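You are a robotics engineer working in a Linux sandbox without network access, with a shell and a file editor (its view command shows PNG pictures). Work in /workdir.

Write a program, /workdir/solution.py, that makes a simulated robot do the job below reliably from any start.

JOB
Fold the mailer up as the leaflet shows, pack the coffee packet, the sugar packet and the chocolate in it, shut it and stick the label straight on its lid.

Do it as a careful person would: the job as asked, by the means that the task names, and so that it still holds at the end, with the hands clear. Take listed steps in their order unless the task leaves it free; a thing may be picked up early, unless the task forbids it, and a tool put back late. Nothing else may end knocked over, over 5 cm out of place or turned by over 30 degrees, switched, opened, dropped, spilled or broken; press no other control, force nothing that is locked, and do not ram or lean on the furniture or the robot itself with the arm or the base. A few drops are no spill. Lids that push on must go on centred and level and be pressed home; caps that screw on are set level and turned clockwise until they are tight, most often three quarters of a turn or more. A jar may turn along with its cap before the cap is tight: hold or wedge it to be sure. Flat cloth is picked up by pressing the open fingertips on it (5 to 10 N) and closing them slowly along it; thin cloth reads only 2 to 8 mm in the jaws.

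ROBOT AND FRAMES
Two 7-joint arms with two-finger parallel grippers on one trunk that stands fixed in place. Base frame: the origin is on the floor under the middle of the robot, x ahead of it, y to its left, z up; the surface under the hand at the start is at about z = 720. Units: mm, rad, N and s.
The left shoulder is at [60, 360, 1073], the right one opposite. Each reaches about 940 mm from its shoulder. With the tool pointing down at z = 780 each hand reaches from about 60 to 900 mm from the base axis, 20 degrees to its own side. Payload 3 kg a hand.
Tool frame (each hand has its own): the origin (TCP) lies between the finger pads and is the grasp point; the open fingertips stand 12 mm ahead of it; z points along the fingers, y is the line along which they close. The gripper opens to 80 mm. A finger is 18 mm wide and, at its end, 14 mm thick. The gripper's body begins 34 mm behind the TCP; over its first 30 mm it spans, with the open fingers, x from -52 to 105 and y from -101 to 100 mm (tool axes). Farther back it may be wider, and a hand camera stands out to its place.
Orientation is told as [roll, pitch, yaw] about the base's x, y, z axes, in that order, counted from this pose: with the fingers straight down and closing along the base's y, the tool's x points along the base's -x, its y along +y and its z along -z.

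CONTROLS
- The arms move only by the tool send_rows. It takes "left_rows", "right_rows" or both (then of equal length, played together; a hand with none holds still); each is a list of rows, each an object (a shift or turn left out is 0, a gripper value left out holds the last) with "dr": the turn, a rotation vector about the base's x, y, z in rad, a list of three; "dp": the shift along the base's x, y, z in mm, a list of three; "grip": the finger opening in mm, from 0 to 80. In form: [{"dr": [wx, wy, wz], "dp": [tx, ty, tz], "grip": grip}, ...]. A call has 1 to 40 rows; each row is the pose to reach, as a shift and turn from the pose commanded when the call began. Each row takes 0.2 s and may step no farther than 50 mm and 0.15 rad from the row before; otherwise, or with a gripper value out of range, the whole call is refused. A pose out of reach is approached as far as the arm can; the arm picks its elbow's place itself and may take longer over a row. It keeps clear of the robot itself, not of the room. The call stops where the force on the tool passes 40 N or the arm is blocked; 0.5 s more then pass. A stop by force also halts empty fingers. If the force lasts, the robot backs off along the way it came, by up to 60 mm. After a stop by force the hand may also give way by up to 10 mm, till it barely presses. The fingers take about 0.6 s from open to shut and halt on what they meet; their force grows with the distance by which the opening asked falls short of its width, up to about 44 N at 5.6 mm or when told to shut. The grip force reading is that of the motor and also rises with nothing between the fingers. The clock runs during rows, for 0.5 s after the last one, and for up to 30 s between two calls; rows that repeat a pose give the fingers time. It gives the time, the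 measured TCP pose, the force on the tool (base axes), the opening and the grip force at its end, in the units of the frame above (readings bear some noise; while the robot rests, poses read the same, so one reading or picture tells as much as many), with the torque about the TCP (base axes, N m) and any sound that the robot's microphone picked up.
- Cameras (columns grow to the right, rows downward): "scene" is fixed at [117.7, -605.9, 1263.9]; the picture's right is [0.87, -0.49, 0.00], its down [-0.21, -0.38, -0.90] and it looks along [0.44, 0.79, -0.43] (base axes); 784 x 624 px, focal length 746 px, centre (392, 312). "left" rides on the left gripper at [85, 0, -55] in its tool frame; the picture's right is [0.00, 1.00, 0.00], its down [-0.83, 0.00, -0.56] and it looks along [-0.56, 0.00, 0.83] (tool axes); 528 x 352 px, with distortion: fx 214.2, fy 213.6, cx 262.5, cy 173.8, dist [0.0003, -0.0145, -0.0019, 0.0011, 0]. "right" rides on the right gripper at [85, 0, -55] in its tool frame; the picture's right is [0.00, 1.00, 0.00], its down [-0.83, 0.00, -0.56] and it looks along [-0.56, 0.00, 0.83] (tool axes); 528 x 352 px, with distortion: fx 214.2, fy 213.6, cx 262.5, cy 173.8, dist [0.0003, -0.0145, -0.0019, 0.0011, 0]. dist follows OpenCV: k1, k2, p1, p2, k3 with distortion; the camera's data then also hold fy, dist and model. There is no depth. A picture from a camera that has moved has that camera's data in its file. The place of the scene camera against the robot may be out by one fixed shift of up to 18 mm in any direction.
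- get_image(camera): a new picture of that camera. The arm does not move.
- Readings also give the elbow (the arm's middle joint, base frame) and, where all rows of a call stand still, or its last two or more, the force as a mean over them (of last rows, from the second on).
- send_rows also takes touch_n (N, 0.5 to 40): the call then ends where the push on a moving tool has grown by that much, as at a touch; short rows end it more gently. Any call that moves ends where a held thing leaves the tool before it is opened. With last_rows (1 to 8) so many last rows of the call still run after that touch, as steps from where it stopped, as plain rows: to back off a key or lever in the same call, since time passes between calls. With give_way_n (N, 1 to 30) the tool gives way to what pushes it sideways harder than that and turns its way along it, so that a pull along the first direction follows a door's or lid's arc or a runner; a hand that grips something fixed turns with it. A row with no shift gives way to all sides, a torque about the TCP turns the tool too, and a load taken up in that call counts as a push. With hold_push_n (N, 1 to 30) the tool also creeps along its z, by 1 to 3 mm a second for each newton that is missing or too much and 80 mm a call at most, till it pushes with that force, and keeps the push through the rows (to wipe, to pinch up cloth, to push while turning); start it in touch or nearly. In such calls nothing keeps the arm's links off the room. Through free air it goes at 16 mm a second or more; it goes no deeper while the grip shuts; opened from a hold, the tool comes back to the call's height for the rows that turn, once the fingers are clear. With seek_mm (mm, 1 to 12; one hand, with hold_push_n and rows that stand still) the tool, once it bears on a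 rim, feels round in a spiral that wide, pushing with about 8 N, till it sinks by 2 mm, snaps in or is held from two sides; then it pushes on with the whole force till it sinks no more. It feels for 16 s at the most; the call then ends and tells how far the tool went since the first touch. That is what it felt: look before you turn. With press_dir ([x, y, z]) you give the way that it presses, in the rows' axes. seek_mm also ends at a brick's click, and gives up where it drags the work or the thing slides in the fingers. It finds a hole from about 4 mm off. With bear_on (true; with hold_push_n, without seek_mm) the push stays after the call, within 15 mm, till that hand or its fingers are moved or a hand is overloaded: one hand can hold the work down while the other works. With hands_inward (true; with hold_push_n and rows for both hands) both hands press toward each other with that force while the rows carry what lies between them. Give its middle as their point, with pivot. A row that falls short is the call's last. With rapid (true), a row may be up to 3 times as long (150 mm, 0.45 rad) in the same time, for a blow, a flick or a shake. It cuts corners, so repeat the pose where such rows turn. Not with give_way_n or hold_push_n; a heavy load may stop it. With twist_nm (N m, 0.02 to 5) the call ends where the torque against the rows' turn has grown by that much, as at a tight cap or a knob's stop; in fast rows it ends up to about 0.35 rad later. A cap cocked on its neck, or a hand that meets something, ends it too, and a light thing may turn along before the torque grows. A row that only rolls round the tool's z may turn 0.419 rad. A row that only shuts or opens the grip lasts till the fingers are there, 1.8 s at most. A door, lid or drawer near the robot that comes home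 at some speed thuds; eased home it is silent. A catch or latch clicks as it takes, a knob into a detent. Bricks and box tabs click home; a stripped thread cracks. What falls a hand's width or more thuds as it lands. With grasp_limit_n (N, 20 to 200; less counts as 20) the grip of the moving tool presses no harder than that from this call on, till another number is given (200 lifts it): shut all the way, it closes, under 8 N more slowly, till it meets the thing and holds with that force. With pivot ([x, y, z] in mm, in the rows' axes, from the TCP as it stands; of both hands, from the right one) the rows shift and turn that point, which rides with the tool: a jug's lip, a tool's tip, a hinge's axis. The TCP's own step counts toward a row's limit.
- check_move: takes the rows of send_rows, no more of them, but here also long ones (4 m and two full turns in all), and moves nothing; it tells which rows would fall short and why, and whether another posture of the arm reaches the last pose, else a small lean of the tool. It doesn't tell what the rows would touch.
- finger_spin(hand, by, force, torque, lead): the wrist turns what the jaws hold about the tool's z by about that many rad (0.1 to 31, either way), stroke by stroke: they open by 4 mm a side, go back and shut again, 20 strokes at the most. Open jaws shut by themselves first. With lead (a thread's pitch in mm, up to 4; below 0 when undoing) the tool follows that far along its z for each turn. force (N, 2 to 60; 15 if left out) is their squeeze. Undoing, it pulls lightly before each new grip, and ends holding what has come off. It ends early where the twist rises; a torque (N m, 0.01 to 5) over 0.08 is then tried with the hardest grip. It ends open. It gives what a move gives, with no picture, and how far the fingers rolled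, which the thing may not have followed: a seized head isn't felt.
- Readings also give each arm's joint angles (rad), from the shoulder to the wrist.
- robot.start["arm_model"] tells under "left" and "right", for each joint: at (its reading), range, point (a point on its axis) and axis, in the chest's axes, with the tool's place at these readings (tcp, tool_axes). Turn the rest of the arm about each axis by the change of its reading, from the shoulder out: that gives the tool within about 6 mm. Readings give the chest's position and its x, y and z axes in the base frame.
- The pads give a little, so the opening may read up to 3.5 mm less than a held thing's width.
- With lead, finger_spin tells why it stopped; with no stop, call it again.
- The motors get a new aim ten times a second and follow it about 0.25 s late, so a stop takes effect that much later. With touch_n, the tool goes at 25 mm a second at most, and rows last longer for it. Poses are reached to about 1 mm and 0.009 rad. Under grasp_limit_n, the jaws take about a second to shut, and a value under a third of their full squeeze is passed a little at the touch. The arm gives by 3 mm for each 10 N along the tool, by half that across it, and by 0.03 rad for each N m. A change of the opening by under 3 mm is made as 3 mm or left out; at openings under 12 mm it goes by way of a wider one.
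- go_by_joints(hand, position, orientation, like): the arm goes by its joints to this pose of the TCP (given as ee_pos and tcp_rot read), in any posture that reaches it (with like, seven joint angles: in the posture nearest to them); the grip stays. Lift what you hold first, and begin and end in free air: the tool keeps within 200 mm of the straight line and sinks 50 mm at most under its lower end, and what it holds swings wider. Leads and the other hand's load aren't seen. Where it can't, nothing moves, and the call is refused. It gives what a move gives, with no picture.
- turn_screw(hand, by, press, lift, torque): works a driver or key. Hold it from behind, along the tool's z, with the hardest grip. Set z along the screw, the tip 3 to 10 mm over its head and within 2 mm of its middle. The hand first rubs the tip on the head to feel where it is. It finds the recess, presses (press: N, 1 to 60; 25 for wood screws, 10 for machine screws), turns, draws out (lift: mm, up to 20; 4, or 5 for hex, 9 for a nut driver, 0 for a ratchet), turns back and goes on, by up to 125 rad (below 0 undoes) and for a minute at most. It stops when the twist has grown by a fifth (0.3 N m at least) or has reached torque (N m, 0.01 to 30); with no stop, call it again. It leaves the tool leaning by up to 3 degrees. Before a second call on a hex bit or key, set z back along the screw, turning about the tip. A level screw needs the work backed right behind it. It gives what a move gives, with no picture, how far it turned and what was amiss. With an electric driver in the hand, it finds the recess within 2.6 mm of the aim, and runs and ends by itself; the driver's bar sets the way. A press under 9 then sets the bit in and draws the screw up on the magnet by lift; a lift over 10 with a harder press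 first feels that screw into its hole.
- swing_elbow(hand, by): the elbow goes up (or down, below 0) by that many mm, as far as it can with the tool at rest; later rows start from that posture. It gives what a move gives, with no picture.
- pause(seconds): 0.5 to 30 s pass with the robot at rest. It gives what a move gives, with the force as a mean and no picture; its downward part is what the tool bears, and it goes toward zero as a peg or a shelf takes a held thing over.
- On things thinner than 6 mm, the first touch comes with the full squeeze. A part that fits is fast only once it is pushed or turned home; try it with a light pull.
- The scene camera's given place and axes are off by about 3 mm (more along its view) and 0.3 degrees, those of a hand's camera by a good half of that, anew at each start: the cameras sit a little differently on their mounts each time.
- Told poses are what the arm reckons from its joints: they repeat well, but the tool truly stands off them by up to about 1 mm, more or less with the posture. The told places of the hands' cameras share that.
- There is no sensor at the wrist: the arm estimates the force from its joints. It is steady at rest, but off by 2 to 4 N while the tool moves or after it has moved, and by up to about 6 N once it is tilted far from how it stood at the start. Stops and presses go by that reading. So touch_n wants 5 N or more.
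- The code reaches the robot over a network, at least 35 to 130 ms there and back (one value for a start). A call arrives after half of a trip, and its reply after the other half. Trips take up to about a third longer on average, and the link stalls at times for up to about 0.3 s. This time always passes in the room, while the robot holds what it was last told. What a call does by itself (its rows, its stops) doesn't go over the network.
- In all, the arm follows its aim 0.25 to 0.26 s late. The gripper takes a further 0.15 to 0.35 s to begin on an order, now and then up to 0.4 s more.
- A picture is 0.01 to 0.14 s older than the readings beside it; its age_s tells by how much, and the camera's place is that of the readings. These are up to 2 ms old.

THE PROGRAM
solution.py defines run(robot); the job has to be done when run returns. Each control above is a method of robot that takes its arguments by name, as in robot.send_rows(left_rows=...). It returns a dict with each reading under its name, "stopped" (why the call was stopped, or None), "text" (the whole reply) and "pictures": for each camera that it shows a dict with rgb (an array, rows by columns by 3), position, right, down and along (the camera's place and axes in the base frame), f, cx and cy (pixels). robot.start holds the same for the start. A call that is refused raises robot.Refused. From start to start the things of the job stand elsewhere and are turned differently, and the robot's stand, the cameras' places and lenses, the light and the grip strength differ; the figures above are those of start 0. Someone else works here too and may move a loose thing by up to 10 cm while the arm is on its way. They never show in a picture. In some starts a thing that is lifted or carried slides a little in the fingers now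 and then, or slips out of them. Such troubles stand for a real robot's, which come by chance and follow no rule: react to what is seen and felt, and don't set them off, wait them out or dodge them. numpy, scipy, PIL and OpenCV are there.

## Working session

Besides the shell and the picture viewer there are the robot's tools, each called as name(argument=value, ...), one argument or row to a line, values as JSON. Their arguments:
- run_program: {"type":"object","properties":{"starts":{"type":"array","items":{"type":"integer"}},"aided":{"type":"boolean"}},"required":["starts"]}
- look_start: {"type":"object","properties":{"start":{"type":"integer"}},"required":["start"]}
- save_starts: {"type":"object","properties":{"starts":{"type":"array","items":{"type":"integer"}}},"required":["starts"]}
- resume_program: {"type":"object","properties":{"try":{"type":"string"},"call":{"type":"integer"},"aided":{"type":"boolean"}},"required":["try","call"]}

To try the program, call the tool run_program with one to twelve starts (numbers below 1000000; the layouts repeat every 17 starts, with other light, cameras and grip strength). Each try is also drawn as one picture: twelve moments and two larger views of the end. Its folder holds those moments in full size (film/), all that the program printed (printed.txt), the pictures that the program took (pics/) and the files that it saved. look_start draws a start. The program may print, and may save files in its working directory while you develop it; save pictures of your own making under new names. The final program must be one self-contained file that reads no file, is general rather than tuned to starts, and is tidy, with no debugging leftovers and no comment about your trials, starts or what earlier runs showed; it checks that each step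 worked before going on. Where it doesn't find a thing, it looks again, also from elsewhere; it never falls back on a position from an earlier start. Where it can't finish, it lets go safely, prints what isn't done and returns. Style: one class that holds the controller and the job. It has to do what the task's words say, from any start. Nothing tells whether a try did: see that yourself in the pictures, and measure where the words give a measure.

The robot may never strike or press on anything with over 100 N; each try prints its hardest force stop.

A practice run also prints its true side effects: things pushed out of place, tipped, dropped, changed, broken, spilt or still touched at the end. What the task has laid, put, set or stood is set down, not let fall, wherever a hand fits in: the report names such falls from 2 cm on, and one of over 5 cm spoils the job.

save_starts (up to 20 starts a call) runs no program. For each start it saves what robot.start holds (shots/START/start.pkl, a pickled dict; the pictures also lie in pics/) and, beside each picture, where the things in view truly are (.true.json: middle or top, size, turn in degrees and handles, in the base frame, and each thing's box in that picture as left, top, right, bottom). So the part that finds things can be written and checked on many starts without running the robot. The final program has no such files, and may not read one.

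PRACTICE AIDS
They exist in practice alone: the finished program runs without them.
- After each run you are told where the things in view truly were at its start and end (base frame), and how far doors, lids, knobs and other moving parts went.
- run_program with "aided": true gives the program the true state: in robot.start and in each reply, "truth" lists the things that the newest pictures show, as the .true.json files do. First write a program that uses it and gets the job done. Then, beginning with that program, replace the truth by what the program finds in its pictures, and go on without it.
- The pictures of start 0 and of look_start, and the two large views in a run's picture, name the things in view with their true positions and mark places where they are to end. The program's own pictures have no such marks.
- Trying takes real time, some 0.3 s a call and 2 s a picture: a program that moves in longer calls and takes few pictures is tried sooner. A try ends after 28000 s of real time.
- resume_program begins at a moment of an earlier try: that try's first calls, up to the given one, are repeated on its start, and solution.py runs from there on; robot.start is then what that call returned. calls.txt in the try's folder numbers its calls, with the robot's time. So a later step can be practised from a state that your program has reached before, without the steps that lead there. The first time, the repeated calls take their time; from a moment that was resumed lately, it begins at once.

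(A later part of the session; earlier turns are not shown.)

run_program(
  starts=[0,1,3,4,5,6,12,14,15,16],
  aided=true,
)

```text
start 0: the program ran to its end; ended at 679 s after 330 calls; force stops 1, the hardest at 41 N; side effects: none; picture: runs/095_start0/film.png
truly, at the start (base frame, mm): mailer middle [459.0, 109.0, 721.0], turned -54.0 degrees; coffee packet middle [476.0, 484.0, 738.0], turned -85.0 degrees; mailer inside top [462.0, 111.0, 723.0], turned -54.0 degrees; sugar packet middle [564.0, 487.0, 737.0], turned -90.0 degrees; chocolate middle [652.0, 490.0, 736.0], turned -86.0 degrees; label middle [600.0, -202.0, 795.0], turned -71.0 degrees; mailer front wall middle [373.0, 48.0, 721.0], turned to 0.0 degrees (shut 90.0, open 0.0); mailer left back ear middle [464.0, 281.0, 721.0], turned to 0.0 degrees (shut 90.0, open 0.0); mailer left lid wing middle [557.0, 333.0, 721.0], turned to 0.0 degrees (shut 90.0, open 0.0); mailer right front ear middle [454.0, -62.0, 721.0], turned to -0.0 degrees (shut 90.0, open 0.0); order board middle [571.0, 487.0, 735.0], turned -88.0 degrees; mailer left inner wall middle [328.0, 291.0, 721.0], turned to 0.0 degrees (shut 90.0, open 0.0); mailer right outer wall middle [543.0, -9.0, 721.0], turned to 0.0 degrees (shut 90.0, open 0.0); mailer left wall top middle [351.0, 259.0, 721.0], turned to 0.0 degrees (shut 90.0, open 0.0); mailer left outer wall middle [374.0, 227.0, 721.0], turned to 0.0 degrees (shut 90.0, open 0.0); mailer left front ear middle [294.0, 159.0, 721.0], turned to -0.0 degrees (shut 90.0, open 0.0)
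truly, at the end (base frame, mm): mailer middle [448.0, 128.0, 721.0], turned -97.0 degrees; coffee packet middle [476.0, 484.0, 738.0], turned -85.0 degrees; mailer inside top [452.0, 128.0, 723.0], turned -97.0 degrees; sugar packet middle [564.0, 487.0, 737.0], turned -90.0 degrees; chocolate middle [652.0, 490.0, 736.0], turned -86.0 degrees; label middle [600.0, -202.0, 795.0], turned -71.0 degrees; mailer right lid wing middle [558.0, -1.0, 853.0], turned to -51.3 degrees (shut 90.0, open 0.0); mailer right inner wall middle [430.0, -5.0, 795.0], turned to 70.4 degrees (shut 90.0, open 0.0); mailer right wall top middle [427.0, -35.0, 772.0], turned to 36.0 degrees (shut 90.0, open 0.0); mailer tuck flap middle [577.0, 112.0, 954.0], turned to 0.1 degrees (shut 90.0, open 0.0); mailer left front ear middle [397.0, 243.0, 769.0], turned to 85.9 degrees (shut 90.0, open 0.0); mailer right back ear middle [482.0, 11.0, 763.0], turned to 76.9 degrees (shut 90.0, open 0.0); mailer right front ear middle [369.0, 30.0, 768.0], turned to 85.0 degrees (shut 90.0, open 0.0); mailer right outer wall middle [430.0, -7.0, 745.0], turned to 40.6 degrees (shut 90.0, open 0.0); mailer lid middle [552.0, 115.0, 857.0], turned to 0.3 degrees (shut 90.0, open 0.0); mailer left back ear middle [509.0, 229.0, 764.0], turned to 84.6 degrees (shut 90.0, open 0.0)
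truly, parts that move: mailer front wall turns from 90 (shut) to 0 (open) degrees: 0 at the start, -5.7 to 90.9 on the way, 52.2 at the end; mailer left back ear turns from 90 (shut) to 0 (open) degrees: 0 at the start, -14 to 148.4 on the way, 84.6 at the end; mailer left lid wing turns from 90 (shut) to 0 (open) degrees: 0 at the start, -97.7 to 16.8 on the way, -52.6 at the end; mailer right front ear turns from 90 (shut) to 0 (open) degrees: -0 at the start, -0 to 143.5 on the way, 85 at the end; mailer left inner wall turns from 90 (shut) to 0 (open) degrees: 0 at the start, 0 to 0 on the way, -0 at the end; mailer right outer wall turns from 90 (shut) to 0 (open) degrees: 0 at the start, 0 to 90.3 on the way, 40.6 at the end; mailer left wall top turns from 90 (shut) to 0 (open) degrees: 0 at the start, 0 to 0.1 on the way, 0.1 at the end; mailer left outer wall turns from 90 (shut) to 0 (open) degrees: 0 at the start, 0 to 0.2 on the way, 0 at the end
  CHECK c306 side_wall_is_locked ('right',)
  TROUBLE c312 stopped in row 16 (right hand): the force on the tool passed its limit at 41 N (the readings are from after th [('roll_side_wall', 1243)]
 side_wall_is_l c317 [432 134 -94] e[0.3 1.6 0.8] q0.00 back=84(80) ROW=50
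 side_wall_is_l c320 [432 134 -94] e[0.3 1.6 0.8] q0.00 back=84(80) ROW=50
 side_wall_is_l c323 [432 134 -94] e[0.3 1.5 0.8] q0.00 back=84(80) ROW=50
FAIL #4 the mailer is not to be seen [('fold_side_walls', 1275), ('attempt', 1574), ('attempt', 868), ('loud_check', 1569), ('side_wall_is_locked', 1267), ('look', 902)]

start 1: the program ran to its end; ended at 976 s after 492 calls; force stops 1, the hardest at 45 N; side effects: none; picture: runs/095_start1/film.png
truly, at the start (base frame, mm): mailer middle [502.0, -48.0, 721.0], turned -85.0 degrees; coffee packet middle [771.0, 347.0, 738.0], turned 82.0 degrees; mailer inside top [506.0, -48.0, 723.0], turned -85.0 degrees; sugar packet middle [685.0, 363.0, 737.0], turned 77.0 degrees; chocolate middle [599.0, 380.0, 736.0], turned 81.0 degrees; label middle [669.0, -373.0, 795.0], turned -108.0 degrees; mailer left inner wall middle [484.0, 175.0, 721.0], turned to 0.0 degrees (shut 90.0, open 0.0); mailer left wall top middle [487.0, 136.0, 721.0], turned to 0.0 degrees (shut 90.0, open 0.0); order board middle [678.0, 365.0, 735.0], turned 79.0 degrees; mailer right back ear middle [617.0, -176.0, 721.0], turned to 0.0 degrees (shut 90.0, open 0.0); mailer left back ear middle [595.0, 96.0, 721.0], turned to 0.0 degrees (shut 90.0, open 0.0); mailer left outer wall middle [490.0, 96.0, 721.0], turned to 0.0 degrees (shut 90.0, open 0.0); mailer right wall top middle [517.0, -233.0, 721.0], turned to 0.0 degrees (shut 90.0, open 0.0); mailer right outer wall middle [514.0, -193.0, 721.0], turned to 0.0 degrees (shut 90.0, open 0.0); mailer right inner wall middle [520.0, -272.0, 721.0], turned to 0.0 degrees (shut 90.0, open 0.0); mailer right lid wing middle [722.0, -156.0, 721.0], turned to 0.0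 degrees (shut 90.0, open 0.0)
truly, at the end (base frame, mm): mailer middle [475.0, 8.0, 721.0], turned -89.0 degrees; coffee packet middle [478.0, 68.0, 733.0], turned -179.0 degrees; mailer inside top [479.0, 8.0, 723.0], turned -89.0 degrees; sugar packet middle [480.0, -42.0, 732.0], turned 179.0 degrees; chocolate middle [482.0, 16.0, 731.0], turned -180.0 degrees; label middle [669.0, -373.0, 795.0], turned -108.0 degrees; mailer left lid wing middle [567.0, 123.0, 863.0], turned to -52.5 degrees (shut 90.0, open 0.0); mailer right lid wing middle [569.0, -105.0, 863.0], turned to -51.8 degrees (shut 90.0, open 0.0); mailer right inner wall middle [477.0, -168.0, 781.0], turned to 23.8 degrees (shut 90.0, open 0.0); mailer tuck flap middle [548.0, 9.0, 962.0], turned to -0.2 degrees (shut 90.0, open 0.0); mailer left wall top middle [474.0, 113.0, 795.0], turned to 80.3 degrees (shut 90.0, open 0.0); mailer right wall top middle [477.0, -172.0, 742.0], turned to 60.5 degrees (shut 90.0, open 0.0); mailer lid middle [546.0, 9.0, 862.0], turned to -0.0 degrees (shut 90.0, open 0.0); mailer left outer wall middle [474.0, 116.0, 758.0], turned to 89.7 degrees (shut 90.0, open 0.0); mailer right front ear middle [438.0, -100.0, 757.0], turned to 86.4 degrees (shut 90.0, open 0.0); mailer left inner wall middle [474.0, 109.0, 760.0], turned to 99.0 degrees (shut 90.0, open 0.0)
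truly, parts that move: mailer left inner wall turns from 90 (shut) to 0 (open) degrees: 0 at the start, -0.3 to 110 on the way, 99 at the end; mailer left wall top turns from 90 (shut) to 0 (open) degrees: 0 at the start, -0.3 to 98.8 on the way, 80.3 at the end; mailer right back ear turns from 90 (shut) to 0 (open) degrees: 0 at the start, -18.2 to 149 on the way, 85.7 at the end; mailer left back ear turns from 90 (shut) to 0 (open) degrees: 0 at the start, -18.2 to 148.4 on the way, 89.6 at the end; mailer left outer wall turns from 90 (shut) to 0 (open) degrees: 0 at the start, 0 to 90.4 on the way, 89.7 at the end; mailer right wall top turns from 90 (shut) to 0 (open) degrees: 0 at the start, -0.5 to 106.4 on the way, 60.5 at the end; mailer right outer wall turns from 90 (shut) to 0 (open) degrees: 0 at the start, 0 to 90.3 on the way, 9 at the end; mailer right inner wall turns from 90 (shut) to 0 (open) degrees: 0 at the start, -0.5 to 50.6 on the way, 23.8 at the end
  TROUBLE c294 stopped in row 31 (right hand): the held thing left the tool; the commanded pose is now the measured one [('roll_side_wall', 1243)]
  CHECK c302 side_wall_is_locked ('right',)
  TROUBLE c307 stopped in row 16 (right hand): the force on the tool passed its limit at 45 N (the readings are from after th [('roll_side_wall', 1243)]
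 side_wall_is_l c312 [469 -24 -89] e[-3.3  1.7 -0.3] q0.00 ROW=50(40)
 side_wall_is_l c315 [472 -24 -88] e[-0.2  2.   0. ] q0.52 ROW=94
 pack c395 [467   5 -90] e[-1.9  6.2 -0.4] q0.54 
 pack c413 [469   8 -91] e[ 0.8  5.4 -0.5] q0.54 
 pack c432 [470  10 -91] e[ 2.1  7.8 -0.3] q0.56 
  TROUBLE c451 the jaws missed the side wall [('fold_wing', 1321), ('steady', 1047)]
  CHECK c459 wing_is_in ('left',)
  TROUBLE c465 the jaws missed the side wall [('fold_wing', 1321), ('steady', 1047)]
  CHECK c473 wing_is_in ('left',)
  TROUBLE c479 the jaws missed the side wall [('fold_wing', 1321), ('steady', 1047)]
  CHECK c487 wing_is_in ('left',)
FAIL #9 the jaws missed the side wall [('shut', 1381), ('attempt', 1574), ('attempt', 871)]

start 3: the program ran to its end; ended at 1035 s after 533 calls; force stops 1, the hardest at 40 N; side effects: none; picture: runs/095_start3/film.png
truly, at the start (base frame, mm): mailer middle [484.0, 26.0, 721.0], turned -103.0 degrees; coffee packet middle [598.0, 493.0, 738.0], turned -110.0 degrees; mailer inside top [488.0, 25.0, 723.0], turned -103.0 degrees; sugar packet middle [679.0, 458.0, 737.0], turned -115.0 degrees; chocolate middle [760.0, 423.0, 736.0], turned -111.0 degrees; label middle [613.0, -309.0, 795.0], turned -116.0 degrees; mailer right lid wing middle [661.0, -143.0, 721.0], turned to 0.0 degrees (shut 90.0, open 0.0); mailer lid middle [688.0, -21.0, 721.0], turned to 0.0 degrees (shut 90.0, open 0.0); mailer right back ear middle [555.0, -130.0, 721.0], turned to 0.0 degrees (shut 90.0, open 0.0); mailer back wall middle [587.0, 2.0, 721.0], turned to -0.0 degrees (shut 90.0, open 0.0); mailer tuck flap middle [786.0, -44.0, 721.0], turned to -0.0 degrees (shut 90.0, open 0.0); mailer left inner wall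 middle [535.0, 244.0, 721.0], turned to 0.0 degrees (shut 90.0, open 0.0); label feeder middle [636.0, -320.0, 757.0], turned -116.0 degrees; mailer left wall top middle [526.0, 206.0, 721.0], turned to 0.0 degrees (shut 90.0, open 0.0); order board middle [685.0, 455.0, 735.0], turned -113.0 degrees; mailer left outer wall middle [517.0, 167.0, 721.0], turned to 0.0 degrees (shut 90.0, open 0.0)
truly, at the end (base frame, mm): mailer middle [460.0, -1.0, 721.0], turned -92.0 degrees; label middle [613.0, -309.0, 795.0], turned -116.0 degrees; mailer right wall top middle [456.0, -106.0, 795.0], turned to 78.8 degrees (shut 90.0, open 0.0); mailer left wall top middle [465.0, 104.0, 795.0], turned to 80.7 degrees (shut 90.0, open 0.0); mailer right lid wing middle [456.0, -99.0, 764.0], turned to 89.2 degrees (shut 90.0, open 0.0); mailer left lid wing middle [465.0, 96.0, 765.0], turned to 89.2 degrees (shut 90.0, open 0.0); mailer right outer wall middle [456.0, -110.0, 758.0], turned to 89.7 degrees (shut 90.0, open 0.0); mailer left outer wall middle [465.0, 107.0, 758.0], turned to 89.7 degrees (shut 90.0, open 0.0); mailer right inner wall middle [456.0, -103.0, 760.0], turned to 100.5 degrees (shut 90.0, open 0.0); mailer left inner wall middle [465.0, 100.0, 760.0], turned to 98.7 degrees (shut 90.0, open 0.0); mailer lid middle [460.0, -1.0, 792.0], turned to 90.9 degrees (shut 90.0, open 0.0); label feeder middle [636.0, -320.0, 757.0], turned -116.0 degrees; mailer front wall middle [391.0, 2.0, 758.0], turned to 89.3 degrees (shut 90.0, open 0.0); mailer back wall middle [528.0, -4.0, 758.0], turned to 91.0 degrees (shut 90.0, open 0.0); corn mill crank middle [560.0, -629.0, 905.0], turned to -0.0 degrees (shut 0.0, open 360.0); order board middle [685.0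, 455.0, 735.0], turned -113.0 degrees
truly, parts that move: mailer right lid wing turns from 90 (shut) to 0 (open) degrees: 0 at the start, -97.3 to 146.8 on the way, 89.2 at the end; mailer lid turns from 90 (shut) to 0 (open) degrees: 0 at the start, -4.9 to 90.9 on the way, 90.9 at the end; mailer right back ear turns from 90 (shut) to 0 (open) degrees: 0 at the start, -16.7 to 151.4 on the way, 89.6 at the end; mailer back wall turns from 90 (shut) to 0 (open) degrees: -0 at the start, -1.3 to 143.5 on the way, 91 at the end; mailer tuck flap turns from 90 (shut) to 0 (open) degrees: -0 at the start, -1.2 to 111.1 on the way, 88.7 at the end; mailer left inner wall turns from 90 (shut) to 0 (open) degrees: 0 at the start, 0 to 108.5 on the way, 98.7 at the end; mailer left wall top turns from 90 (shut) to 0 (open) degrees: 0 at the start, 0 to 98.8 on the way, 80.7 at the end; mailer left outer wall turns from 90 (shut) to 0 (open) degrees: 0 at the start, 0 to 90.3 on the way, 89.7 at the end
 survey c13 [ 482   31 -103] e[-2.8  5.1  0.3] q0.76 
   RESUME c90 stopped in row 19 (right hand): the force on the tool passed its limit
  CHECK c512 lid_is_shut ()
  CHECK c520 lid_is_shut ()
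  CHECK c528 lid_is_shut ()
FAIL #9 it did not stay as it should [('shut', 1383), ('attempt', 1574), ('attempt', 871)]

start 4: the program ran to its end; ended at 701 s after 344 calls; force stops 2, the hardest at 40 N; side effects: none; picture: runs/095_start4/film.png
truly, at the start (base frame, mm): mailer middle [374.0, -87.0, 721.0], turned -97.0 degrees; coffee packet middle [441.0, 300.0, 738.0], turned -96.0 degrees; mailer inside top [377.0, -87.0, 723.0], turned -97.0 degrees; sugar packet middle [528.0, 286.0, 737.0], turned -101.0 degrees; chocolate middle [615.0, 272.0, 736.0], turned -97.0 degrees; label middle [495.0, -445.0, 795.0], turned -94.0 degrees; order board middle [535.0, 285.0, 735.0], turned -99.0 degrees; mailer right lid wing middle [567.0, -236.0, 721.0], turned to 0.0 degrees (shut 90.0, open 0.0); mailer left inner wall middle [401.0, 136.0, 721.0], turned to 0.0 degrees (shut 90.0, open 0.0); mailer tuck flap middle [681.0, -124.0, 721.0], turned to -0.0 degrees (shut 90.0, open 0.0); mailer left wall top middle [396.0, 97.0, 721.0], turned to 0.0 degrees (shut 90.0, open 0.0); mailer lid middle [581.0, -112.0, 721.0], turned to 0.0 degrees (shut 90.0, open 0.0); mailer leaflet middle [902.0, -129.0, 853.0], turned -90.0 degrees; mailer left outer wall middle [391.0, 57.0, 721.0], turned to 0.0 degrees (shut 90.0, open 0.0); mailer left back ear middle [494.0, 36.0, 721.0], turned to 0.0 degrees (shut 90.0, open 0.0); mailer right back ear middle [460.0, -235.0, 721.0], turned to 0.0 degrees (shut 90.0, open 0.0)
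truly, at the end (base frame, mm): mailer middle [420.0, -63.0, 721.0], turned -93.0 degrees; coffee packet middle [441.0, 300.0, 738.0], turned -96.0 degrees; mailer inside top [424.0, -64.0, 723.0], turned -93.0 degrees; sugar packet middle [528.0, 286.0, 737.0], turned -101.0 degrees; chocolate middle [615.0, 272.0, 736.0], turned -97.0 degrees; label middle [495.0, -445.0, 795.0], turned -94.0 degrees; mailer right inner wall middle [410.0, -246.0, 810.0], turned to 2.8 degrees (shut 90.0, open 0.0); mailer right lid wing middle [550.0, -187.0, 844.0], turned to -45.7 degrees (shut 90.0, open 0.0); mailer right wall top middle [411.0, -224.0, 777.0], turned to 7.6 degrees (shut 90.0, open 0.0); mailer tuck flap middle [584.0, -72.0, 941.0], turned to 0.2 degrees (shut 90.0, open 0.0); mailer right back ear middle [462.0, -173.0, 764.0], turned to 86.3 degrees (shut 90.0, open 0.0); mailer left front ear middle [360.0, 47.0, 769.0], turned to 85.8 degrees (shut 90.0, open 0.0); mailer right outer wall middle [413.0, -197.0, 748.0], turned to 46.2 degrees (shut 90.0, open 0.0); mailer right front ear middle [348.0, -166.0, 769.0], turned to 86.5 degrees (shut 90.0, open 0.0); mailer left back ear middle [473.0, 41.0, 764.0], turned to 85.3 degrees (shut 90.0, open 0.0); mailer lid middle [538.0, -70.0, 852.0], turned to -12.8 degrees (shut 90.0, open 0.0)
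truly, parts that move: mailer right lid wing turns from 90 (shut) to 0 (open) degrees: 0 at the start, -93.5 to 0 on the way, -45.7 at the end; mailer left inner wall turns from 90 (shut) to 0 (open) degrees: 0 at the start, -0.1 to 0 on the way, -0.1 at the end; mailer tuck flap turns from 90 (shut) to 0 (open) degrees: -0 at the start, -1.3 to 0.2 on the way, 0.2 at the end; mailer left wall top turns from 90 (shut) to 0 (open) degrees: 0 at the start, 0 to 0.5 on the way, 0.3 at the end; mailer lid turns from 90 (shut) to 0 (open) degrees: 0 at the start, -51.5 to 6.8 on the way, -12.8 at the end; mailer left outer wall turns from 90 (shut) to 0 (open) degrees: 0 at the start, -0.7 to 3.1 on the way, 0 at the end; mailer left back ear turns from 90 (shut) to 0 (open) degrees: 0 at the start, -23.1 to 145.3 on the way, 85.3 at the end; mailer right back ear turns from 90 (shut) to 0 (open) degrees: 0 at the start, -23.1 to 147.8 on the way, 86.3 at the end
  TROUBLE c69 stopped in row 3 (right hand): the force on the tool passed its limit at 40 N (the readings are from after the [('raise_back_wall', 1110), ('start_back_crease', 1557), ('start_back_crease', 1100), ('slide', 830)]
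  CHECK c81 back_wall_stands ()
   RESUME c92 stopped in row 19 (right hand): the force on the tool passed its limit
   LEANT c93 right forear  18 N raise_back_wall:1116
   LEANT c93 right forear  18 N raise_back_wall:1116
   LEANT c94 right forear o 9 N raise_back_wall:1117
 raise_back_wal c100 [ 322 -104  -78] e[-1.8  0.   0.2] q0.63 back=113(97) lid=2(-19) LW=10(41)
  TROUBLE c100 the blank slid under the hand [('raise_back_wall', 1121)]
 back_wall_stan c107 [ 323 -105  -78] e[-1.1  0.1 -0.1] q0.72 back=55 lid=4(-21) LW=8(34)
  CHECK c107 back_wall_stands ()
 raise_back_wal c129 [ 321 -119  -80] e[-0.4 -0.7 -0.1] q0.83 back=134 LW=19(40)
 raise_back_wal c137 [ 317 -127  -82] e[-0.3  0.  -0.1] q0.83 back=135 LW=16(36)
   LEANT c143 right forear o 6 N raise_back_wall:1132
   LEANT c144 right forear o 4 N raise_back_wall:1133
 back_wall_stan c153 [ 303 -136  -90] e[-0.3 -0.4  0.1] q0.82 back=81 RBE=-21(-10)
  TROUBLE c165 the jaws missed the front wall [('raise_front_wall', 1154), ('hold', 1025), ('take_front_wall', 1008)]
  CHECK c174 front_wall_stands ()
  CHECK c324 back_wall_is_square ('right',)
  CHECK c328 back_wall_is_square ('right',)
  CHECK c333 back_wall_is_square ('right',)
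FAIL #4 it did not stay as it should [('fold_side_walls', 1274), ('attempt', 1574), ('attempt', 871)]

start 5: the program ran to its end; ended at 1096 s after 579 calls; force stops 0; side effects: none; picture: runs/095_start5/film.png
truly, at the start (base frame, mm): mailer middle [503.0, -68.0, 721.0], turned -60.0 degrees; coffee packet middle [572.0, 337.0, 738.0], turned -99.0 degrees; mailer inside top [506.0, -66.0, 723.0], turned -60.0 degrees; sugar packet middle [658.0, 319.0, 737.0], turned -104.0 degrees; chocolate middle [744.0, 301.0, 736.0], turned -100.0 degrees; label middle [669.0, -431.0, 795.0], turned -122.0 degrees; mailer right wall top middle [597.0, -227.0, 721.0], turned to 0.0 degrees (shut 90.0, open 0.0); mailer right outer wall middle [576.0, -193.0, 721.0], turned to 0.0 degrees (shut 90.0, open 0.0); mailer right inner wall middle [616.0, -261.0, 721.0], turned to 0.0 degrees (shut 90.0, open 0.0); mailer right front ear middle [482.0, -238.0, 721.0], turned to -0.0 degrees (shut 90.0, open 0.0); mailer right back ear middle [662.0, -132.0, 721.0], turned to 0.0 degrees (shut 90.0, open 0.0); mailer front wall middle [412.0, -121.0, 721.0], turned to 0.0 degrees (shut 90.0, open 0.0); label feeder middle [691.0, -445.0, 757.0], turned -122.0 degrees; mailer back wall middle [594.0, -14.0, 721.0], turned to -0.0 degrees (shut 90.0, open 0.0); mailer right lid wing middle [747.0, -69.0, 721.0], turned to 0.0 degrees (shut 90.0, open 0.0); order board middle [665.0, 318.0, 735.0], turned -102.0 degrees
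truly, at the end (base frame, mm): label middle [461.0, -22.0, 794.0], turned -90.0 degrees; mailer right wall top middle [462.0, -108.0, 795.0], turned to 80.2 degrees (shut 90.0, open 0.0); mailer left wall top middle [464.0, 102.0, 795.0], turned to 79.9 degrees (shut 90.0, open 0.0); mailer right lid wing middle [463.0, -100.0, 764.0], turned to 89.2 degrees (shut 90.0, open 0.0); mailer left lid wing middle [465.0, 94.0, 765.0], turned to 89.2 degrees (shut 90.0, open 0.0); mailer right outer wall middle [462.0, -111.0, 758.0], turned to 89.7 degrees (shut 90.0, open 0.0); mailer left outer wall middle [464.0, 106.0, 758.0], turned to 89.7 degrees (shut 90.0, open 0.0); mailer right inner wall middle [462.0, -104.0, 760.0], turned to 99.2 degrees (shut 90.0, open 0.0); mailer left inner wall middle [464.0, 98.0, 760.0], turned to 99.4 degrees (shut 90.0, open 0.0); mailer lid middle [464.0, -3.0, 792.0], turned to 91.2 degrees (shut 90.0, open 0.0); mailer front wall middle [394.0, -2.0, 758.0], turned to 89.3 degrees (shut 90.0, open 0.0); mailer tuck flap middle [397.0, -2.0, 757.0], turned to 88.5 degrees (shut 90.0, open 0.0); mailer back wall middle [532.0, -4.0, 758.0], turned to 90.8 degrees (shut 90.0, open 0.0); order board middle [665.0, 318.0, 735.0], turned -102.0 degrees; label feeder middle [691.0, -445.0, 757.0], turned -122.0 degrees
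truly, parts that move: mailer right wall top turns from 90 (shut) to 0 (open) degrees: 0 at the start, -0.1 to 98.3 on the way, 80.2 at the end; mailer right outer wall turns from 90 (shut) to 0 (open) degrees: 0 at the start, 0 to 90.4 on the way, 89.7 at the end; mailer right inner wall turns from 90 (shut) to 0 (open) degrees: 0 at the start, -0.1 to 110.8 on the way, 99.2 at the end; mailer right front ear turns from 90 (shut) to 0 (open) degrees: -0 at the start, -0 to 144.8 on the way, 89.6 at the end; mailer right back ear turns from 90 (shut) to 0 (open) degrees: 0 at the start, -17.8 to 150.2 on the way, 89.6 at the end; mailer front wall turns from 90 (shut) to 0 (open) degrees: 0 at the start, -5.4 to 90.2 on the way, 89.3 at the end; mailer back wall turns from 90 (shut) to 0 (open) degrees: -0 at the start, -1.4 to 143.9 on the way, 90.8 at the end; mailer right lid wing turns from 90 (shut) to 0 (open) degrees: 0 at the start, -98.4 to 145.4 on the way, 89.2 at the end
   RESUME c328 stopped in row 3 (right hand): the held thing left the tool; the comma
DONE

start 6: the program ran to its end; ended at 248 s after 132 calls; force stops 1, the hardest at 71 N; side effects: none; picture: runs/095_start6/film.png
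truly, at the start (base frame, mm): mailer middle [405.0, -47.0, 721.0], turned -94.0 degrees; coffee packet middle [448.0, 310.0, 738.0], turned -84.0 degrees; mailer inside top [409.0, -47.0, 723.0], turned -94.0 degrees; sugar packet middle [536.0, 315.0, 737.0], turned -89.0 degrees; chocolate middle [624.0, 319.0, 736.0], turned -85.0 degrees; label middle [581.0, -387.0, 795.0], turned -119.0 degrees; order board middle [543.0, 315.0, 735.0], turned -87.0 degrees; mailer left inner wall middle [422.0, 177.0, 721.0], turned to 0.0 degrees (shut 90.0, open 0.0); mailer right lid wing middle [606.0, -187.0, 721.0], turned to 0.0 degrees (shut 90.0, open 0.0); mailer right back ear middle [499.0, -190.0, 721.0], turned to 0.0 degrees (shut 90.0, open 0.0); mailer lid middle [614.0, -62.0, 721.0], turned to 0.0 degrees (shut 90.0, open 0.0); mailer left wall top middle [419.0, 138.0, 721.0], turned to 0.0 degrees (shut 90.0, open 0.0); mailer back wall middle [511.0, -55.0, 721.0], turned to -0.0 degrees (shut 90.0, open 0.0); mailer tuck flap middle [714.0, -70.0, 721.0], turned to -0.0 degrees (shut 90.0, open 0.0); mailer left outer wall middle [416.0, 98.0, 721.0], turned to 0.0 degrees (shut 90.0, open 0.0); mailer left back ear middle [519.0, 81.0, 721.0], turned to 0.0 degrees (shut 90.0, open 0.0)
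truly, at the end (base frame, mm): mailer middle [338.0, -55.0, 722.0], turned -91.0 degrees; coffee packet middle [448.0, 310.0, 738.0], turned -84.0 degrees; mailer inside top [342.0, -55.0, 723.0], turned -91.0 degrees; sugar packet middle [536.0, 315.0, 737.0], turned -89.0 degrees; label middle [581.0, -387.0, 795.0], turned -119.0 degrees; mailer right lid wing middle [497.0, -182.0, 829.0], turned to 0.0 degrees (shut 90.0, open 0.0); mailer left lid wing middle [500.0, 67.0, 830.0], turned to 4.3 degrees (shut 90.0, open 0.0); mailer right back ear middle [428.0, -193.0, 748.0], turned to 0.0 degrees (shut 90.0, open 0.0); mailer left back ear middle [432.0, 80.0, 748.0], turned to 0.0 degrees (shut 90.0, open 0.0); mailer tuck flap middle [564.0, -59.0, 904.0], turned to -0.0 degrees (shut 90.0, open 0.0); mailer lid middle [499.0, -58.0, 828.0], turned to 0.1 degrees (shut 90.0, open 0.0); mailer left inner wall middle [342.0, 169.0, 722.0], turned to -0.0 degrees (shut 90.0, open 0.0); mailer right inner wall middle [334.0, -279.0, 722.0], turned to 0.0 degrees (shut 90.0, open 0.0); mailer left wall top middle [341.0, 130.0, 722.0], turned to 0.1 degrees (shut 90.0, open 0.0); mailer right wall top middle [335.0, -240.0, 722.0], turned to 0.1 degrees (shut 90.0, open 0.0); mailer left outer wall middle [341.0, 90.0, 721.0], turned to -0.0 degrees (shut 90.0, open 0.0)
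truly, parts that move: mailer left inner wall turns from 90 (shut) to 0 (open) degrees: 0 at the start, 0 to 0 on the way, -0 at the end; mailer right lid wing turns from 90 (shut) to 0 (open) degrees: 0 at the start, 0 to 0 on the way, 0 at the end; mailer right back ear turns from 90 (shut) to 0 (open) degrees: 0 at the start, 0 to 0 on the way, 0 at the end; mailer lid turns from 90 (shut) to 0 (open) degrees: 0 at the start, 0 to 7.3 on the way, 0.1 at the end; mailer left wall top turns from 90 (shut) to 0 (open) degrees: 0 at the start, 0 to 0.1 on the way, 0.1 at the end; mailer back wall turns from 90 (shut) to 0 (open) degrees: -0 at the start, -1.3 to 101.9 on the way, 49.3 at the end; mailer tuck flap turns from 90 (shut) to 0 (open) degrees: -0 at the start, -0 to -0 on the way, -0 at the end; mailer left outer wall turns from 90 (shut) to 0 (open) degrees: 0 at the start, 0 to 0 on the way, -0 at the end
  TROUBLE c67 stopped in row 5 (right hand): the force on the tool passed its limit at 71 N (the readings are from after the [('raise_back_wall', 1110), ('start_back_crease', 1557), ('start_back_crease', 1100), ('slide', 830)]
  CHECK c79 back_wall_stands ()
   SHORT right  row 1 (row 1: joint 4 at its end (1 is at the shoulder); short by 31.0 mm and 0.0 rad) raise_back_wall:1115
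  TROUBLE c89 a pose is out of reach [('raise_back_wall', 1115)]
  CHECK c102 back_wall_stands ()
   SHORT right  row 1 (row 1: joint 4 at its end (1 is at the shoulder); short by 31.0 mm and 0.0 rad) raise_back_wall:1115
  TROUBLE c112 a pose is out of reach [('raise_back_wall', 1115)]
  CHECK c125 back_wall_stands ()
FAIL #1 a pose is out of reach [('attempt', 1574), ('attempt', 871)]

start 12: the program ran to its end; ended at 980 s after 500 calls; force stops 3, the hardest at 45 N; side effects: none; picture: runs/095_start12/film.png
truly, at the start (base frame, mm): mailer middle [410.0, 99.0, 721.0], turned -85.0 degrees; coffee packet middle [500.0, 544.0, 738.0], turned -99.0 degrees; mailer inside top [414.0, 99.0, 723.0], turned -85.0 degrees; sugar packet middle [586.0, 526.0, 737.0], turned -104.0 degrees; chocolate middle [672.0, 509.0, 736.0], turned -100.0 degrees; label middle [606.0, -206.0, 795.0], turned -65.0 degrees; mailer right back ear middle [526.0, -27.0, 721.0], turned to 0.0 degrees (shut 90.0, open 0.0); mailer back wall middle [515.0, 109.0, 721.0], turned to -0.0 degrees (shut 90.0, open 0.0); mailer right lid wing middle [631.0, -5.0, 721.0], turned to 0.0 degrees (shut 90.0, open 0.0); mailer left inner wall middle [389.0, 322.0, 721.0], turned to 0.0 degrees (shut 90.0, open 0.0); mailer right outer wall middle [423.0, -45.0, 721.0], turned to 0.0 degrees (shut 90.0, open 0.0); mailer lid middle [618.0, 119.0, 721.0], turned to -0.0 degrees (shut 90.0, open 0.0); mailer left wall top middle [392.0, 283.0, 721.0], turned to 0.0 degrees (shut 90.0, open 0.0); mailer right wall top middle [427.0, -85.0, 721.0], turned to 0.0 degrees (shut 90.0, open 0.0); mailer right inner wall middle [431.0, -124.0, 721.0], turned to 0.0 degrees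 (shut 90.0, open 0.0); mailer left outer wall middle [396.0, 243.0, 721.0], turned to 0.0 degrees (shut 90.0, open 0.0)
truly, at the end (base frame, mm): mailer middle [478.0, 8.0, 721.0], turned -90.0 degrees; coffee packet middle [484.0, 69.0, 733.0], turned 0.0 degrees; mailer inside top [482.0, 8.0, 723.0], turned -90.0 degrees; sugar packet middle [482.0, -44.0, 732.0], turned -1.0 degrees; chocolate middle [486.0, 11.0, 731.0], turned -1.0 degrees; label middle [606.0, -206.0, 795.0], turned -65.0 degrees; mailer right lid wing middle [571.0, -107.0, 863.0], turned to -50.4 degrees (shut 90.0, open 0.0); mailer left lid wing middle [572.0, 121.0, 863.0], turned to -52.8 degrees (shut 90.0, open 0.0); mailer right inner wall middle [478.0, -167.0, 781.0], turned to 19.8 degrees (shut 90.0, open 0.0); mailer tuck flap middle [551.0, 8.0, 962.0], turned to -0.0 degrees (shut 90.0, open 0.0); mailer left wall top middle [479.0, 113.0, 795.0], turned to 80.0 degrees (shut 90.0, open 0.0); mailer right wall top middle [478.0, -172.0, 742.0], turned to 64.7 degrees (shut 90.0, open 0.0); mailer lid middle [550.0, 8.0, 862.0], turned to -0.1 degrees (shut 90.0, open 0.0); mailer left outer wall middle [479.0, 116.0, 758.0], turned to 89.7 degrees (shut 90.0, open 0.0); mailer left inner wall middle [479.0, 109.0, 760.0], turned to 99.4 degrees (shut 90.0, open 0.0); mailer right front ear middle [440.0, -98.0, 757.0], turned to 87.0 degrees (shut 90.0, open 0.0)
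truly, parts that move: mailer right back ear turns from 90 (shut) to 0 (open) degrees: 0 at the start, -19.6 to 147.7 on the way, 86.8 at the end; mailer back wall turns from 90 (shut) to 0 (open) degrees: -0 at the start, -1.3 to 144.6 on the way, 89.1 at the end; mailer right lid wing turns from 90 (shut) to 0 (open) degrees: 0 at the start, -99.1 to 0 on the way, -50.4 at the end; mailer left inner wall turns from 90 (shut) to 0 (open) degrees: 0 at the start, 0 to 115.8 on the way, 99.4 at the end; mailer right outer wall turns from 90 (shut) to 0 (open) degrees: 0 at the start, 0 to 90.3 on the way, 8.4 at the end; mailer lid turns from 90 (shut) to 0 (open) degrees: -0 at the start, -0.8 to 8.5 on the way, -0.1 at the end; mailer left wall top turns from 90 (shut) to 0 (open) degrees: 0 at the start, 0 to 98 on the way, 80 at the end; mailer right wall top turns from 90 (shut) to 0 (open) degrees: 0 at the start, -0.2 to 113.9 on the way, 64.7 at the end
   RESUME c59 stopped in row 19 (right hand): the force on the tool passed its limit
   RESUME c81 stopped in row 3 (right hand): the force on the tool passed its limit 
  TROUBLE c264 stopped in row 31 (right hand): the held thing left the tool; the commanded pose is now the measured one [('roll_side_wall', 1243)]
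 side_wall_is_l c270 [450 165 -94] e[-1.5 -0.6  0.3] q0.50 ROW=51
  CHECK c270 side_wall_is_locked ('right',)
  TROUBLE c276 stopped in row 16 (right hand): the force on the tool passed its limit at 40 N (the readings are from after th [('roll_side_wall', 1243)]
 side_wall_is_l c281 [452 164 -94] e[ 0.7 -1.1  0.5] q0.47 ROW=104
   RESUME c327 stopped in row 3 (left hand): the held thing left the tool; the comman
   heard: thud pack:1302
  TROUBLE c400 stopped in row 6 (left hand): the held thing left the tool; the commanded pose is now the measured one [('pack', 1302)]
  CHECK c407 is_packed ('sugar packet',)
  TROUBLE c459 the jaws missed the side wall [('fold_wing', 1321), ('steady', 1047)]
  CHECK c467 wing_is_in ('left',)
  TROUBLE c473 the jaws missed the side wall [('fold_wing', 1321), ('steady', 1047)]
  CHECK c481 wing_is_in ('left',)
  TROUBLE c487 the jaws missed the side wall [('fold_wing', 1321), ('steady', 1047)]
  CHECK c495 wing_is_in ('left',)
FAIL #9 the jaws missed the side wall [('shut', 1381), ('attempt', 1574), ('attempt', 871)]

start 14: the program ran to its end; ended at 1113 s after 576 calls; force stops 0; side effects: none; picture: runs/095_start14/film.png
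truly, at the start (base frame, mm): mailer middle [456.0, -27.0, 721.0], turned -87.0 degrees; coffee packet middle [636.0, 478.0, 738.0], turned -164.0 degrees; mailer inside top [460.0, -27.0, 723.0], turned -87.0 degrees; sugar packet middle [656.0, 392.0, 737.0], turned -169.0 degrees; chocolate middle [676.0, 307.0, 736.0], turned -165.0 degrees; label middle [625.0, -365.0, 795.0], turned -98.0 degrees; mailer back wall middle [562.0, -22.0, 721.0], turned to -0.0 degrees (shut 90.0, open 0.0); mailer right back ear middle [566.0, -159.0, 721.0], turned to 0.0 degrees (shut 90.0, open 0.0); mailer right outer wall middle [463.0, -172.0, 721.0], turned to 0.0 degrees (shut 90.0, open 0.0); mailer right wall top middle [464.0, -212.0, 721.0], turned to 0.0 degrees (shut 90.0, open 0.0); mailer front wall middle [351.0, -32.0, 721.0], turned to 0.0 degrees (shut 90.0, open 0.0); mailer lid middle [665.0, -18.0, 721.0], turned to 0.0 degrees (shut 90.0, open 0.0); mailer right front ear middle [358.0, -168.0, 721.0], turned to -0.0 degrees (shut 90.0, open 0.0); mailer right lid wing middle [672.0, -142.0, 721.0], turned to 0.0 degrees (shut 90.0, open 0.0); mailer right inner wall middle [466.0, -251.0, 721.0], turned to 0.0 degrees (shut 90.0, open 0.0); mailer left back ear middle [554.0, 114.0, 721.0], turned to 0.0 degrees (shut 90.0, open 0.0)
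truly, at the end (base frame, mm): mailer middle [462.0, -2.0, 721.0], turned -92.0 degrees; label middle [460.0, -19.0, 794.0], turned -92.0 degrees; mailer right wall top middle [457.0, -107.0, 795.0], turned to 80.2 degrees (shut 90.0, open 0.0); mailer left wall top middle [466.0, 103.0, 794.0], turned to 93.1 degrees (shut 90.0, open 0.0); mailer left lid wing middle [467.0, 95.0, 765.0], turned to 89.2 degrees (shut 90.0, open 0.0); mailer right lid wing middle [458.0, -99.0, 764.0], turned to 89.2 degrees (shut 90.0, open 0.0); mailer left outer wall middle [467.0, 107.0, 758.0], turned to 89.6 degrees (shut 90.0, open 0.0); mailer right outer wall middle [457.0, -110.0, 758.0], turned to 89.7 degrees (shut 90.0, open 0.0); mailer right inner wall middle [458.0, -103.0, 760.0], turned to 99.1 degrees (shut 90.0, open 0.0); mailer left inner wall middle [466.0, 100.0, 758.0], turned to 86.3 degrees (shut 90.0, open 0.0); mailer lid middle [463.0, -2.0, 792.0], turned to 91.3 degrees (shut 90.0, open 0.0); mailer front wall middle [393.0, 1.0, 758.0], turned to 89.3 degrees (shut 90.0, open 0.0); mailer back wall middle [530.0, -5.0, 758.0], turned to 90.7 degrees (shut 90.0, open 0.0); label feeder middle [650.0, -369.0, 757.0], turned -98.0 degrees; order board middle [658.0, 385.0, 735.0], turned -167.0 degrees
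truly, parts that move: mailer back wall turns from 90 (shut) to 0 (open) degrees: -0 at the start, -1.4 to 146.1 on the way, 90.7 at the end; mailer right back ear turns from 90 (shut) to 0 (open) degrees: 0 at the start, -23.8 to 149.6 on the way, 89.6 at the end; mailer right outer wall turns from 90 (shut) to 0 (open) degrees: 0 at the start, -0.3 to 90.3 on the way, 89.7 at the end; mailer right wall top turns from 90 (shut) to 0 (open) degrees: 0 at the start, -0.1 to 98.9 on the way, 80.2 at the end; mailer front wall turns from 90 (shut) to 0 (open) degrees: 0 at the start, -5.7 to 90.9 on the way, 89.3 at the end; mailer lid turns from 90 (shut) to 0 (open) degrees: 0 at the start, -3.7 to 91.3 on the way, 91.3 at the end; mailer right front ear turns from 90 (shut) to 0 (open) degrees: -0 at the start, -0 to 145.1 on the way, 89.6 at the end; mailer right lid wing turns from 90 (shut) to 0 (open) degrees: 0 at the start, -96.8 to 143.9 on the way, 89.2 at the end
   RESUME c299 stopped in row 3 (right hand): the held thing left the tool; the comma
   heard: thud pack:1304
  TROUBLE c428 stopped in row 3 (left hand): the held thing left the tool; the commanded pose is now the measured one [('pack', 1304)]
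  CHECK c435 is_packed ('chocolate',)
  CHECK c477 wing_is_in ('left',)
DONE

start 15: the program ran to its end; ended at 1148 s after 586 calls; force stops 2, the hardest at 40 N; side effects: none; picture: runs/095_start15/film.png
truly, at the start (base frame, mm): mailer middle [400.0, 102.0, 721.0], turned -84.0 degrees; coffee packet middle [452.0, 454.0, 738.0], turned -87.0 degrees; mailer inside top [404.0, 102.0, 723.0], turned -84.0 degrees; sugar packet middle [540.0, 454.0, 737.0], turned -92.0 degrees; chocolate middle [628.0, 454.0, 736.0], turned -88.0 degrees; label middle [581.0, -236.0, 795.0], turned -92.0 degrees; mailer left inner wall middle [376.0, 324.0, 721.0], turned to 0.0 degrees (shut 90.0, open 0.0); mailer right lid wing middle [623.0, 0.0, 721.0], turned to 0.0 degrees (shut 90.0, open 0.0); mailer left wall top middle [380.0, 285.0, 721.0], turned to 0.0 degrees (shut 90.0, open 0.0); order board middle [547.0, 454.0, 735.0], turned -90.0 degrees; mailer left outer wall middle [384.0, 246.0, 721.0], turned to 0.0 degrees (shut 90.0, open 0.0); mailer leaflet middle [882.0, 87.0, 853.0], turned -90.0 degrees; mailer left back ear middle [489.0, 248.0, 721.0], turned to 0.0 degrees (shut 90.0, open 0.0); mailer right back ear middle [518.0, -23.0, 721.0], turned to 0.0 degrees (shut 90.0, open 0.0); label feeder middle [607.0, -237.0, 757.0], turned -92.0 degrees; mailer lid middle [608.0, 124.0, 721.0], turned to 0.0 degrees (shut 90.0, open 0.0)
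truly, at the end (base frame, mm): label middle [581.0, -236.0, 795.0], turned -92.0 degrees; mailer right wall top middle [458.0, -108.0, 795.0], turned to 80.0 degrees (shut 90.0, open 0.0); mailer left wall top middle [458.0, 102.0, 795.0], turned to 80.1 degrees (shut 90.0, open 0.0); mailer right lid wing middle [458.0, -100.0, 764.0], turned to 89.2 degrees (shut 90.0, open 0.0); mailer right outer wall middle [458.0, -111.0, 758.0], turned to 89.7 degrees (shut 90.0, open 0.0); mailer left outer wall middle [458.0, 106.0, 758.0], turned to 89.7 degrees (shut 90.0, open 0.0); mailer right inner wall middle [458.0, -104.0, 760.0], turned to 99.4 degrees (shut 90.0, open 0.0); mailer left inner wall middle [458.0, 99.0, 760.0], turned to 99.3 degrees (shut 90.0, open 0.0); mailer right front ear middle [420.0, -108.0, 757.0], turned to 89.6 degrees (shut 90.0, open 0.0); label feeder middle [607.0, -237.0, 757.0], turned -92.0 degrees; mailer lid middle [458.0, -3.0, 792.0], turned to 91.0 degrees (shut 90.0, open 0.0); mailer front wall middle [389.0, -3.0, 758.0], turned to 89.3 degrees (shut 90.0, open 0.0); mailer tuck flap middle [392.0, -3.0, 757.0], turned to 88.7 degrees (shut 90.0, open 0.0); mailer back wall middle [526.0, -3.0, 758.0], turned to 91.0 degrees (shut 90.0, open 0.0); order board middle [547.0, 454.0, 735.0], turned -90.0 degrees; corn mill crank middle [460.0, -629.0, 905.0], turned to -0.0 degrees (shut 0.0, open 360.0)
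truly, parts that move: mailer left inner wall turns from 90 (shut) to 0 (open) degrees: 0 at the start, 0 to 106.2 on the way, 99.3 at the end; mailer right lid wing turns from 90 (shut) to 0 (open) degrees: 0 at the start, -96.3 to 148.7 on the way, 89.2 at the end; mailer left wall top turns from 90 (shut) to 0 (open) degrees: 0 at the start, 0 to 99.6 on the way, 80.1 at the end; mailer left outer wall turns from 90 (shut) to 0 (open) degrees: 0 at the start, -0.4 to 90.3 on the way, 89.7 at the end; mailer left back ear turns from 90 (shut) to 0 (open) degrees: 0 at the start, -23.6 to 149.6 on the way, 89.6 at the end; mailer right back ear turns from 90 (shut) to 0 (open) degrees: 0 at the start, -23.6 to 150.1 on the way, 89.6 at the end; mailer lid turns from 90 (shut) to 0 (open) degrees: 0 at the start, -5.2 to 91 on the way, 91 at the end; mailer left lid wing turns from 90 (shut) to 0 (open) degrees: 0 at the start, -98.6 to 146.2 on the way, 89.2 at the end
   RESUME c63 stopped in row 19 (right hand): the force on the tool passed its limit
  TROUBLE c68 stopped in row 7 (right hand): the force on the tool passed its limit at 40 N (the readings are from after the [('raise_back_wall', 1110), ('start_back_crease', 1557), ('start_back_crease', 1100), ('slide', 830)]
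  CHECK c80 back_wall_stands ()
  TROUBLE c374 stopped in row 11 (left hand): the held thing left the tool; the commanded pose is now the measured one [('pack', 1302)]
  CHECK c382 is_packed ('coffee packet',)
 find coffee packet [440.  324.2 740. ] e[15.  -1.8  0.  -0.4]
   heard: thud pack:1302
  TROUBLE c394 stopped in row 2 (left hand): the held thing left the tool; the commanded pose is now the measured one [('pack', 1302)]
  CHECK c402 is_packed ('coffee packet',)
  TROUBLE c429 stopped in row 3 (left hand): the held thing left the tool; the commanded pose is now the measured one [('pack', 1299)]
  CHECK c437 is_packed ('sugar packet',)
   heard: thud pack:1302
  TROUBLE c449 stopped in row 3 (left hand): the held thing left the tool; the commanded pose is now the measured one [('pack', 1302)]
  CHECK c457 is_packed ('sugar packet',)
  CHECK c565 lid_is_shut ()
  CHECK c573 lid_is_shut ()
  CHECK c581 lid_is_shut ()
FAIL #9 it did not stay as it should [('shut', 1383), ('attempt', 1574), ('attempt', 871)]

start 16: the program ran to its end; ended at 741 s after 370 calls; force stops 2, the hardest at 41 N; side effects: none; picture: runs/095_start16/film.png
truly, at the start (base frame, mm): mailer middle [402.0, 37.0, 721.0], turned -101.0 degrees; coffee packet middle [454.0, 449.0, 738.0], turned -84.0 degrees; mailer inside top [406.0, 36.0, 723.0], turned -101.0 degrees; sugar packet middle [541.0, 454.0, 737.0], turned -89.0 degrees; chocolate middle [629.0, 459.0, 736.0], turned -85.0 degrees; label middle [546.0, -284.0, 795.0], turned -83.0 degrees; mailer back wall middle [506.0, 16.0, 721.0], turned to -0.0 degrees (shut 90.0, open 0.0); mailer right back ear middle [477.0, -117.0, 721.0], turned to 0.0 degrees (shut 90.0, open 0.0); mailer lid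 middle [607.0, -4.0, 721.0], turned to 0.0 degrees (shut 90.0, open 0.0); mailer right lid wing middle [584.0, -127.0, 721.0], turned to 0.0 degrees (shut 90.0, open 0.0); mailer right outer wall middle [373.0, -105.0, 721.0], turned to 0.0 degrees (shut 90.0, open 0.0); mailer left inner wall middle [446.0, 257.0, 721.0], turned to 0.0 degrees (shut 90.0, open 0.0); mailer tuck flap middle [706.0, -24.0, 721.0], turned to -0.0 degrees (shut 90.0, open 0.0); mailer right wall top middle [366.0, -144.0, 721.0], turned to 0.0 degrees (shut 90.0, open 0.0); mailer left back ear middle [531.0, 150.0, 721.0], turned to 0.0 degrees (shut 90.0, open 0.0); mailer left lid wing middle [633.0, 118.0, 721.0], turned to 0.0 degrees (shut 90.0, open 0.0)
truly, at the end (base frame, mm): mailer middle [482.0, 62.0, 722.0], turned -97.0 degrees; coffee packet middle [454.0, 449.0, 738.0], turned -84.0 degrees; mailer inside top [486.0, 62.0, 723.0], turned -97.0 degrees; sugar packet middle [541.0, 454.0, 737.0], turned -89.0 degrees; chocolate middle [629.0, 459.0, 736.0], turned -85.0 degrees; label middle [546.0, -284.0, 795.0], turned -83.0 degrees; mailer right lid wing middle [590.0, -66.0, 854.0], turned to -51.4 degrees (shut 90.0, open 0.0); mailer right inner wall middle [466.0, -72.0, 795.0], turned to 69.9 degrees (shut 90.0, open 0.0); mailer right wall top middle [462.0, -102.0, 772.0], turned to 36.9 degrees (shut 90.0, open 0.0); mailer tuck flap middle [607.0, 47.0, 956.0], turned to -0.3 degrees (shut 90.0, open 0.0); mailer left front ear middle [430.0, 176.0, 769.0], turned to 86.6 degrees (shut 90.0, open 0.0); mailer right front ear middle [403.0, -36.0, 769.0], turned to 86.0 degrees (shut 90.0, open 0.0); mailer right back ear middle [516.0, -55.0, 763.0], turned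 to 77.1 degrees (shut 90.0, open 0.0); mailer right outer wall middle [465.0, -73.0, 745.0], turned to 39.9 degrees (shut 90.0, open 0.0); mailer lid middle [583.0, 50.0, 858.0], turned to 0.3 degrees (shut 90.0, open 0.0); mailer left back ear middle [542.0, 163.0, 763.0], turned to 85.6 degrees (shut 90.0, open 0.0)
truly, parts that move: mailer back wall turns from 90 (shut) to 0 (open) degrees: -0 at the start, -1.2 to 144.1 on the way, 79.4 at the end; mailer right back ear turns from 90 (shut) to 0 (open) degrees: 0 at the start, -18.3 to 146 on the way, 77.1 at the end; mailer lid turns from 90 (shut) to 0 (open) degrees: 0 at the start, -0.3 to 9.4 on the way, 0.3 at the end; mailer right lid wing turns from 90 (shut) to 0 (open) degrees: 0 at the start, -97.3 to 0 on the way, -51.4 at the end; mailer right outer wall turns from 90 (shut) to 0 (open) degrees: 0 at the start, 0 to 90.3 on the way, 39.9 at the end; mailer left inner wall turns from 90 (shut) to 0 (open) degrees: 0 at the start, 0 to 0.1 on the way, 0 at the end; mailer tuck flap turns from 90 (shut) to 0 (open) degrees: -0 at the start, -2.2 to -0 on the way, -0.3 at the end; mailer right wall top turns from 90 (shut) to 0 (open) degrees: 0 at the start, -0.2 to 67.8 on the way, 36.9 at the end
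  TROUBLE c93 stopped in row 9 (right hand): the force on the tool passed its limit at 40 N (the readings are from after the [('raise_back_wall', 1110), ('start_back_crease', 1557), ('start_back_crease', 1100), ('slide', 830)]
  CHECK c106 back_wall_stands ()
 ears_are_folde c289 [471  91 -79] e[-1.3 -1.6  0.4] q0.54 back=68 RBE=82 RFE=84
  CHECK c315 back_wall_is_square ('right',)
 side_wall_is_l c347 [464  66 -94] e[ 0.1 -0.7  0.2] q0.50 ROW=51
  CHECK c347 side_wall_is_locked ('right',)
  TROUBLE c352 stopped in row 15 (right hand): the force on the tool passed its limit at 41 N (the readings are from after th [('roll_side_wall', 1243)]
 side_wall_is_l c357 [464  66 -94] e[-1.3 -0.7 -0.1] q0.00 ROW=51
 side_wall_is_l c360 [464  66 -94] e[-1.4 -0.7 -0.2] q0.00 ROW=51
 side_wall_is_l c363 [464  66 -94] e[-1.3 -0.7 -0.1] q0.00 ROW=51
FAIL #4 the mailer is not to be seen [('fold_side_walls', 1275), ('attempt', 1574), ('attempt', 868), ('loud_check', 1569), ('side_wall_is_locked', 1267), ('look', 902)]
```

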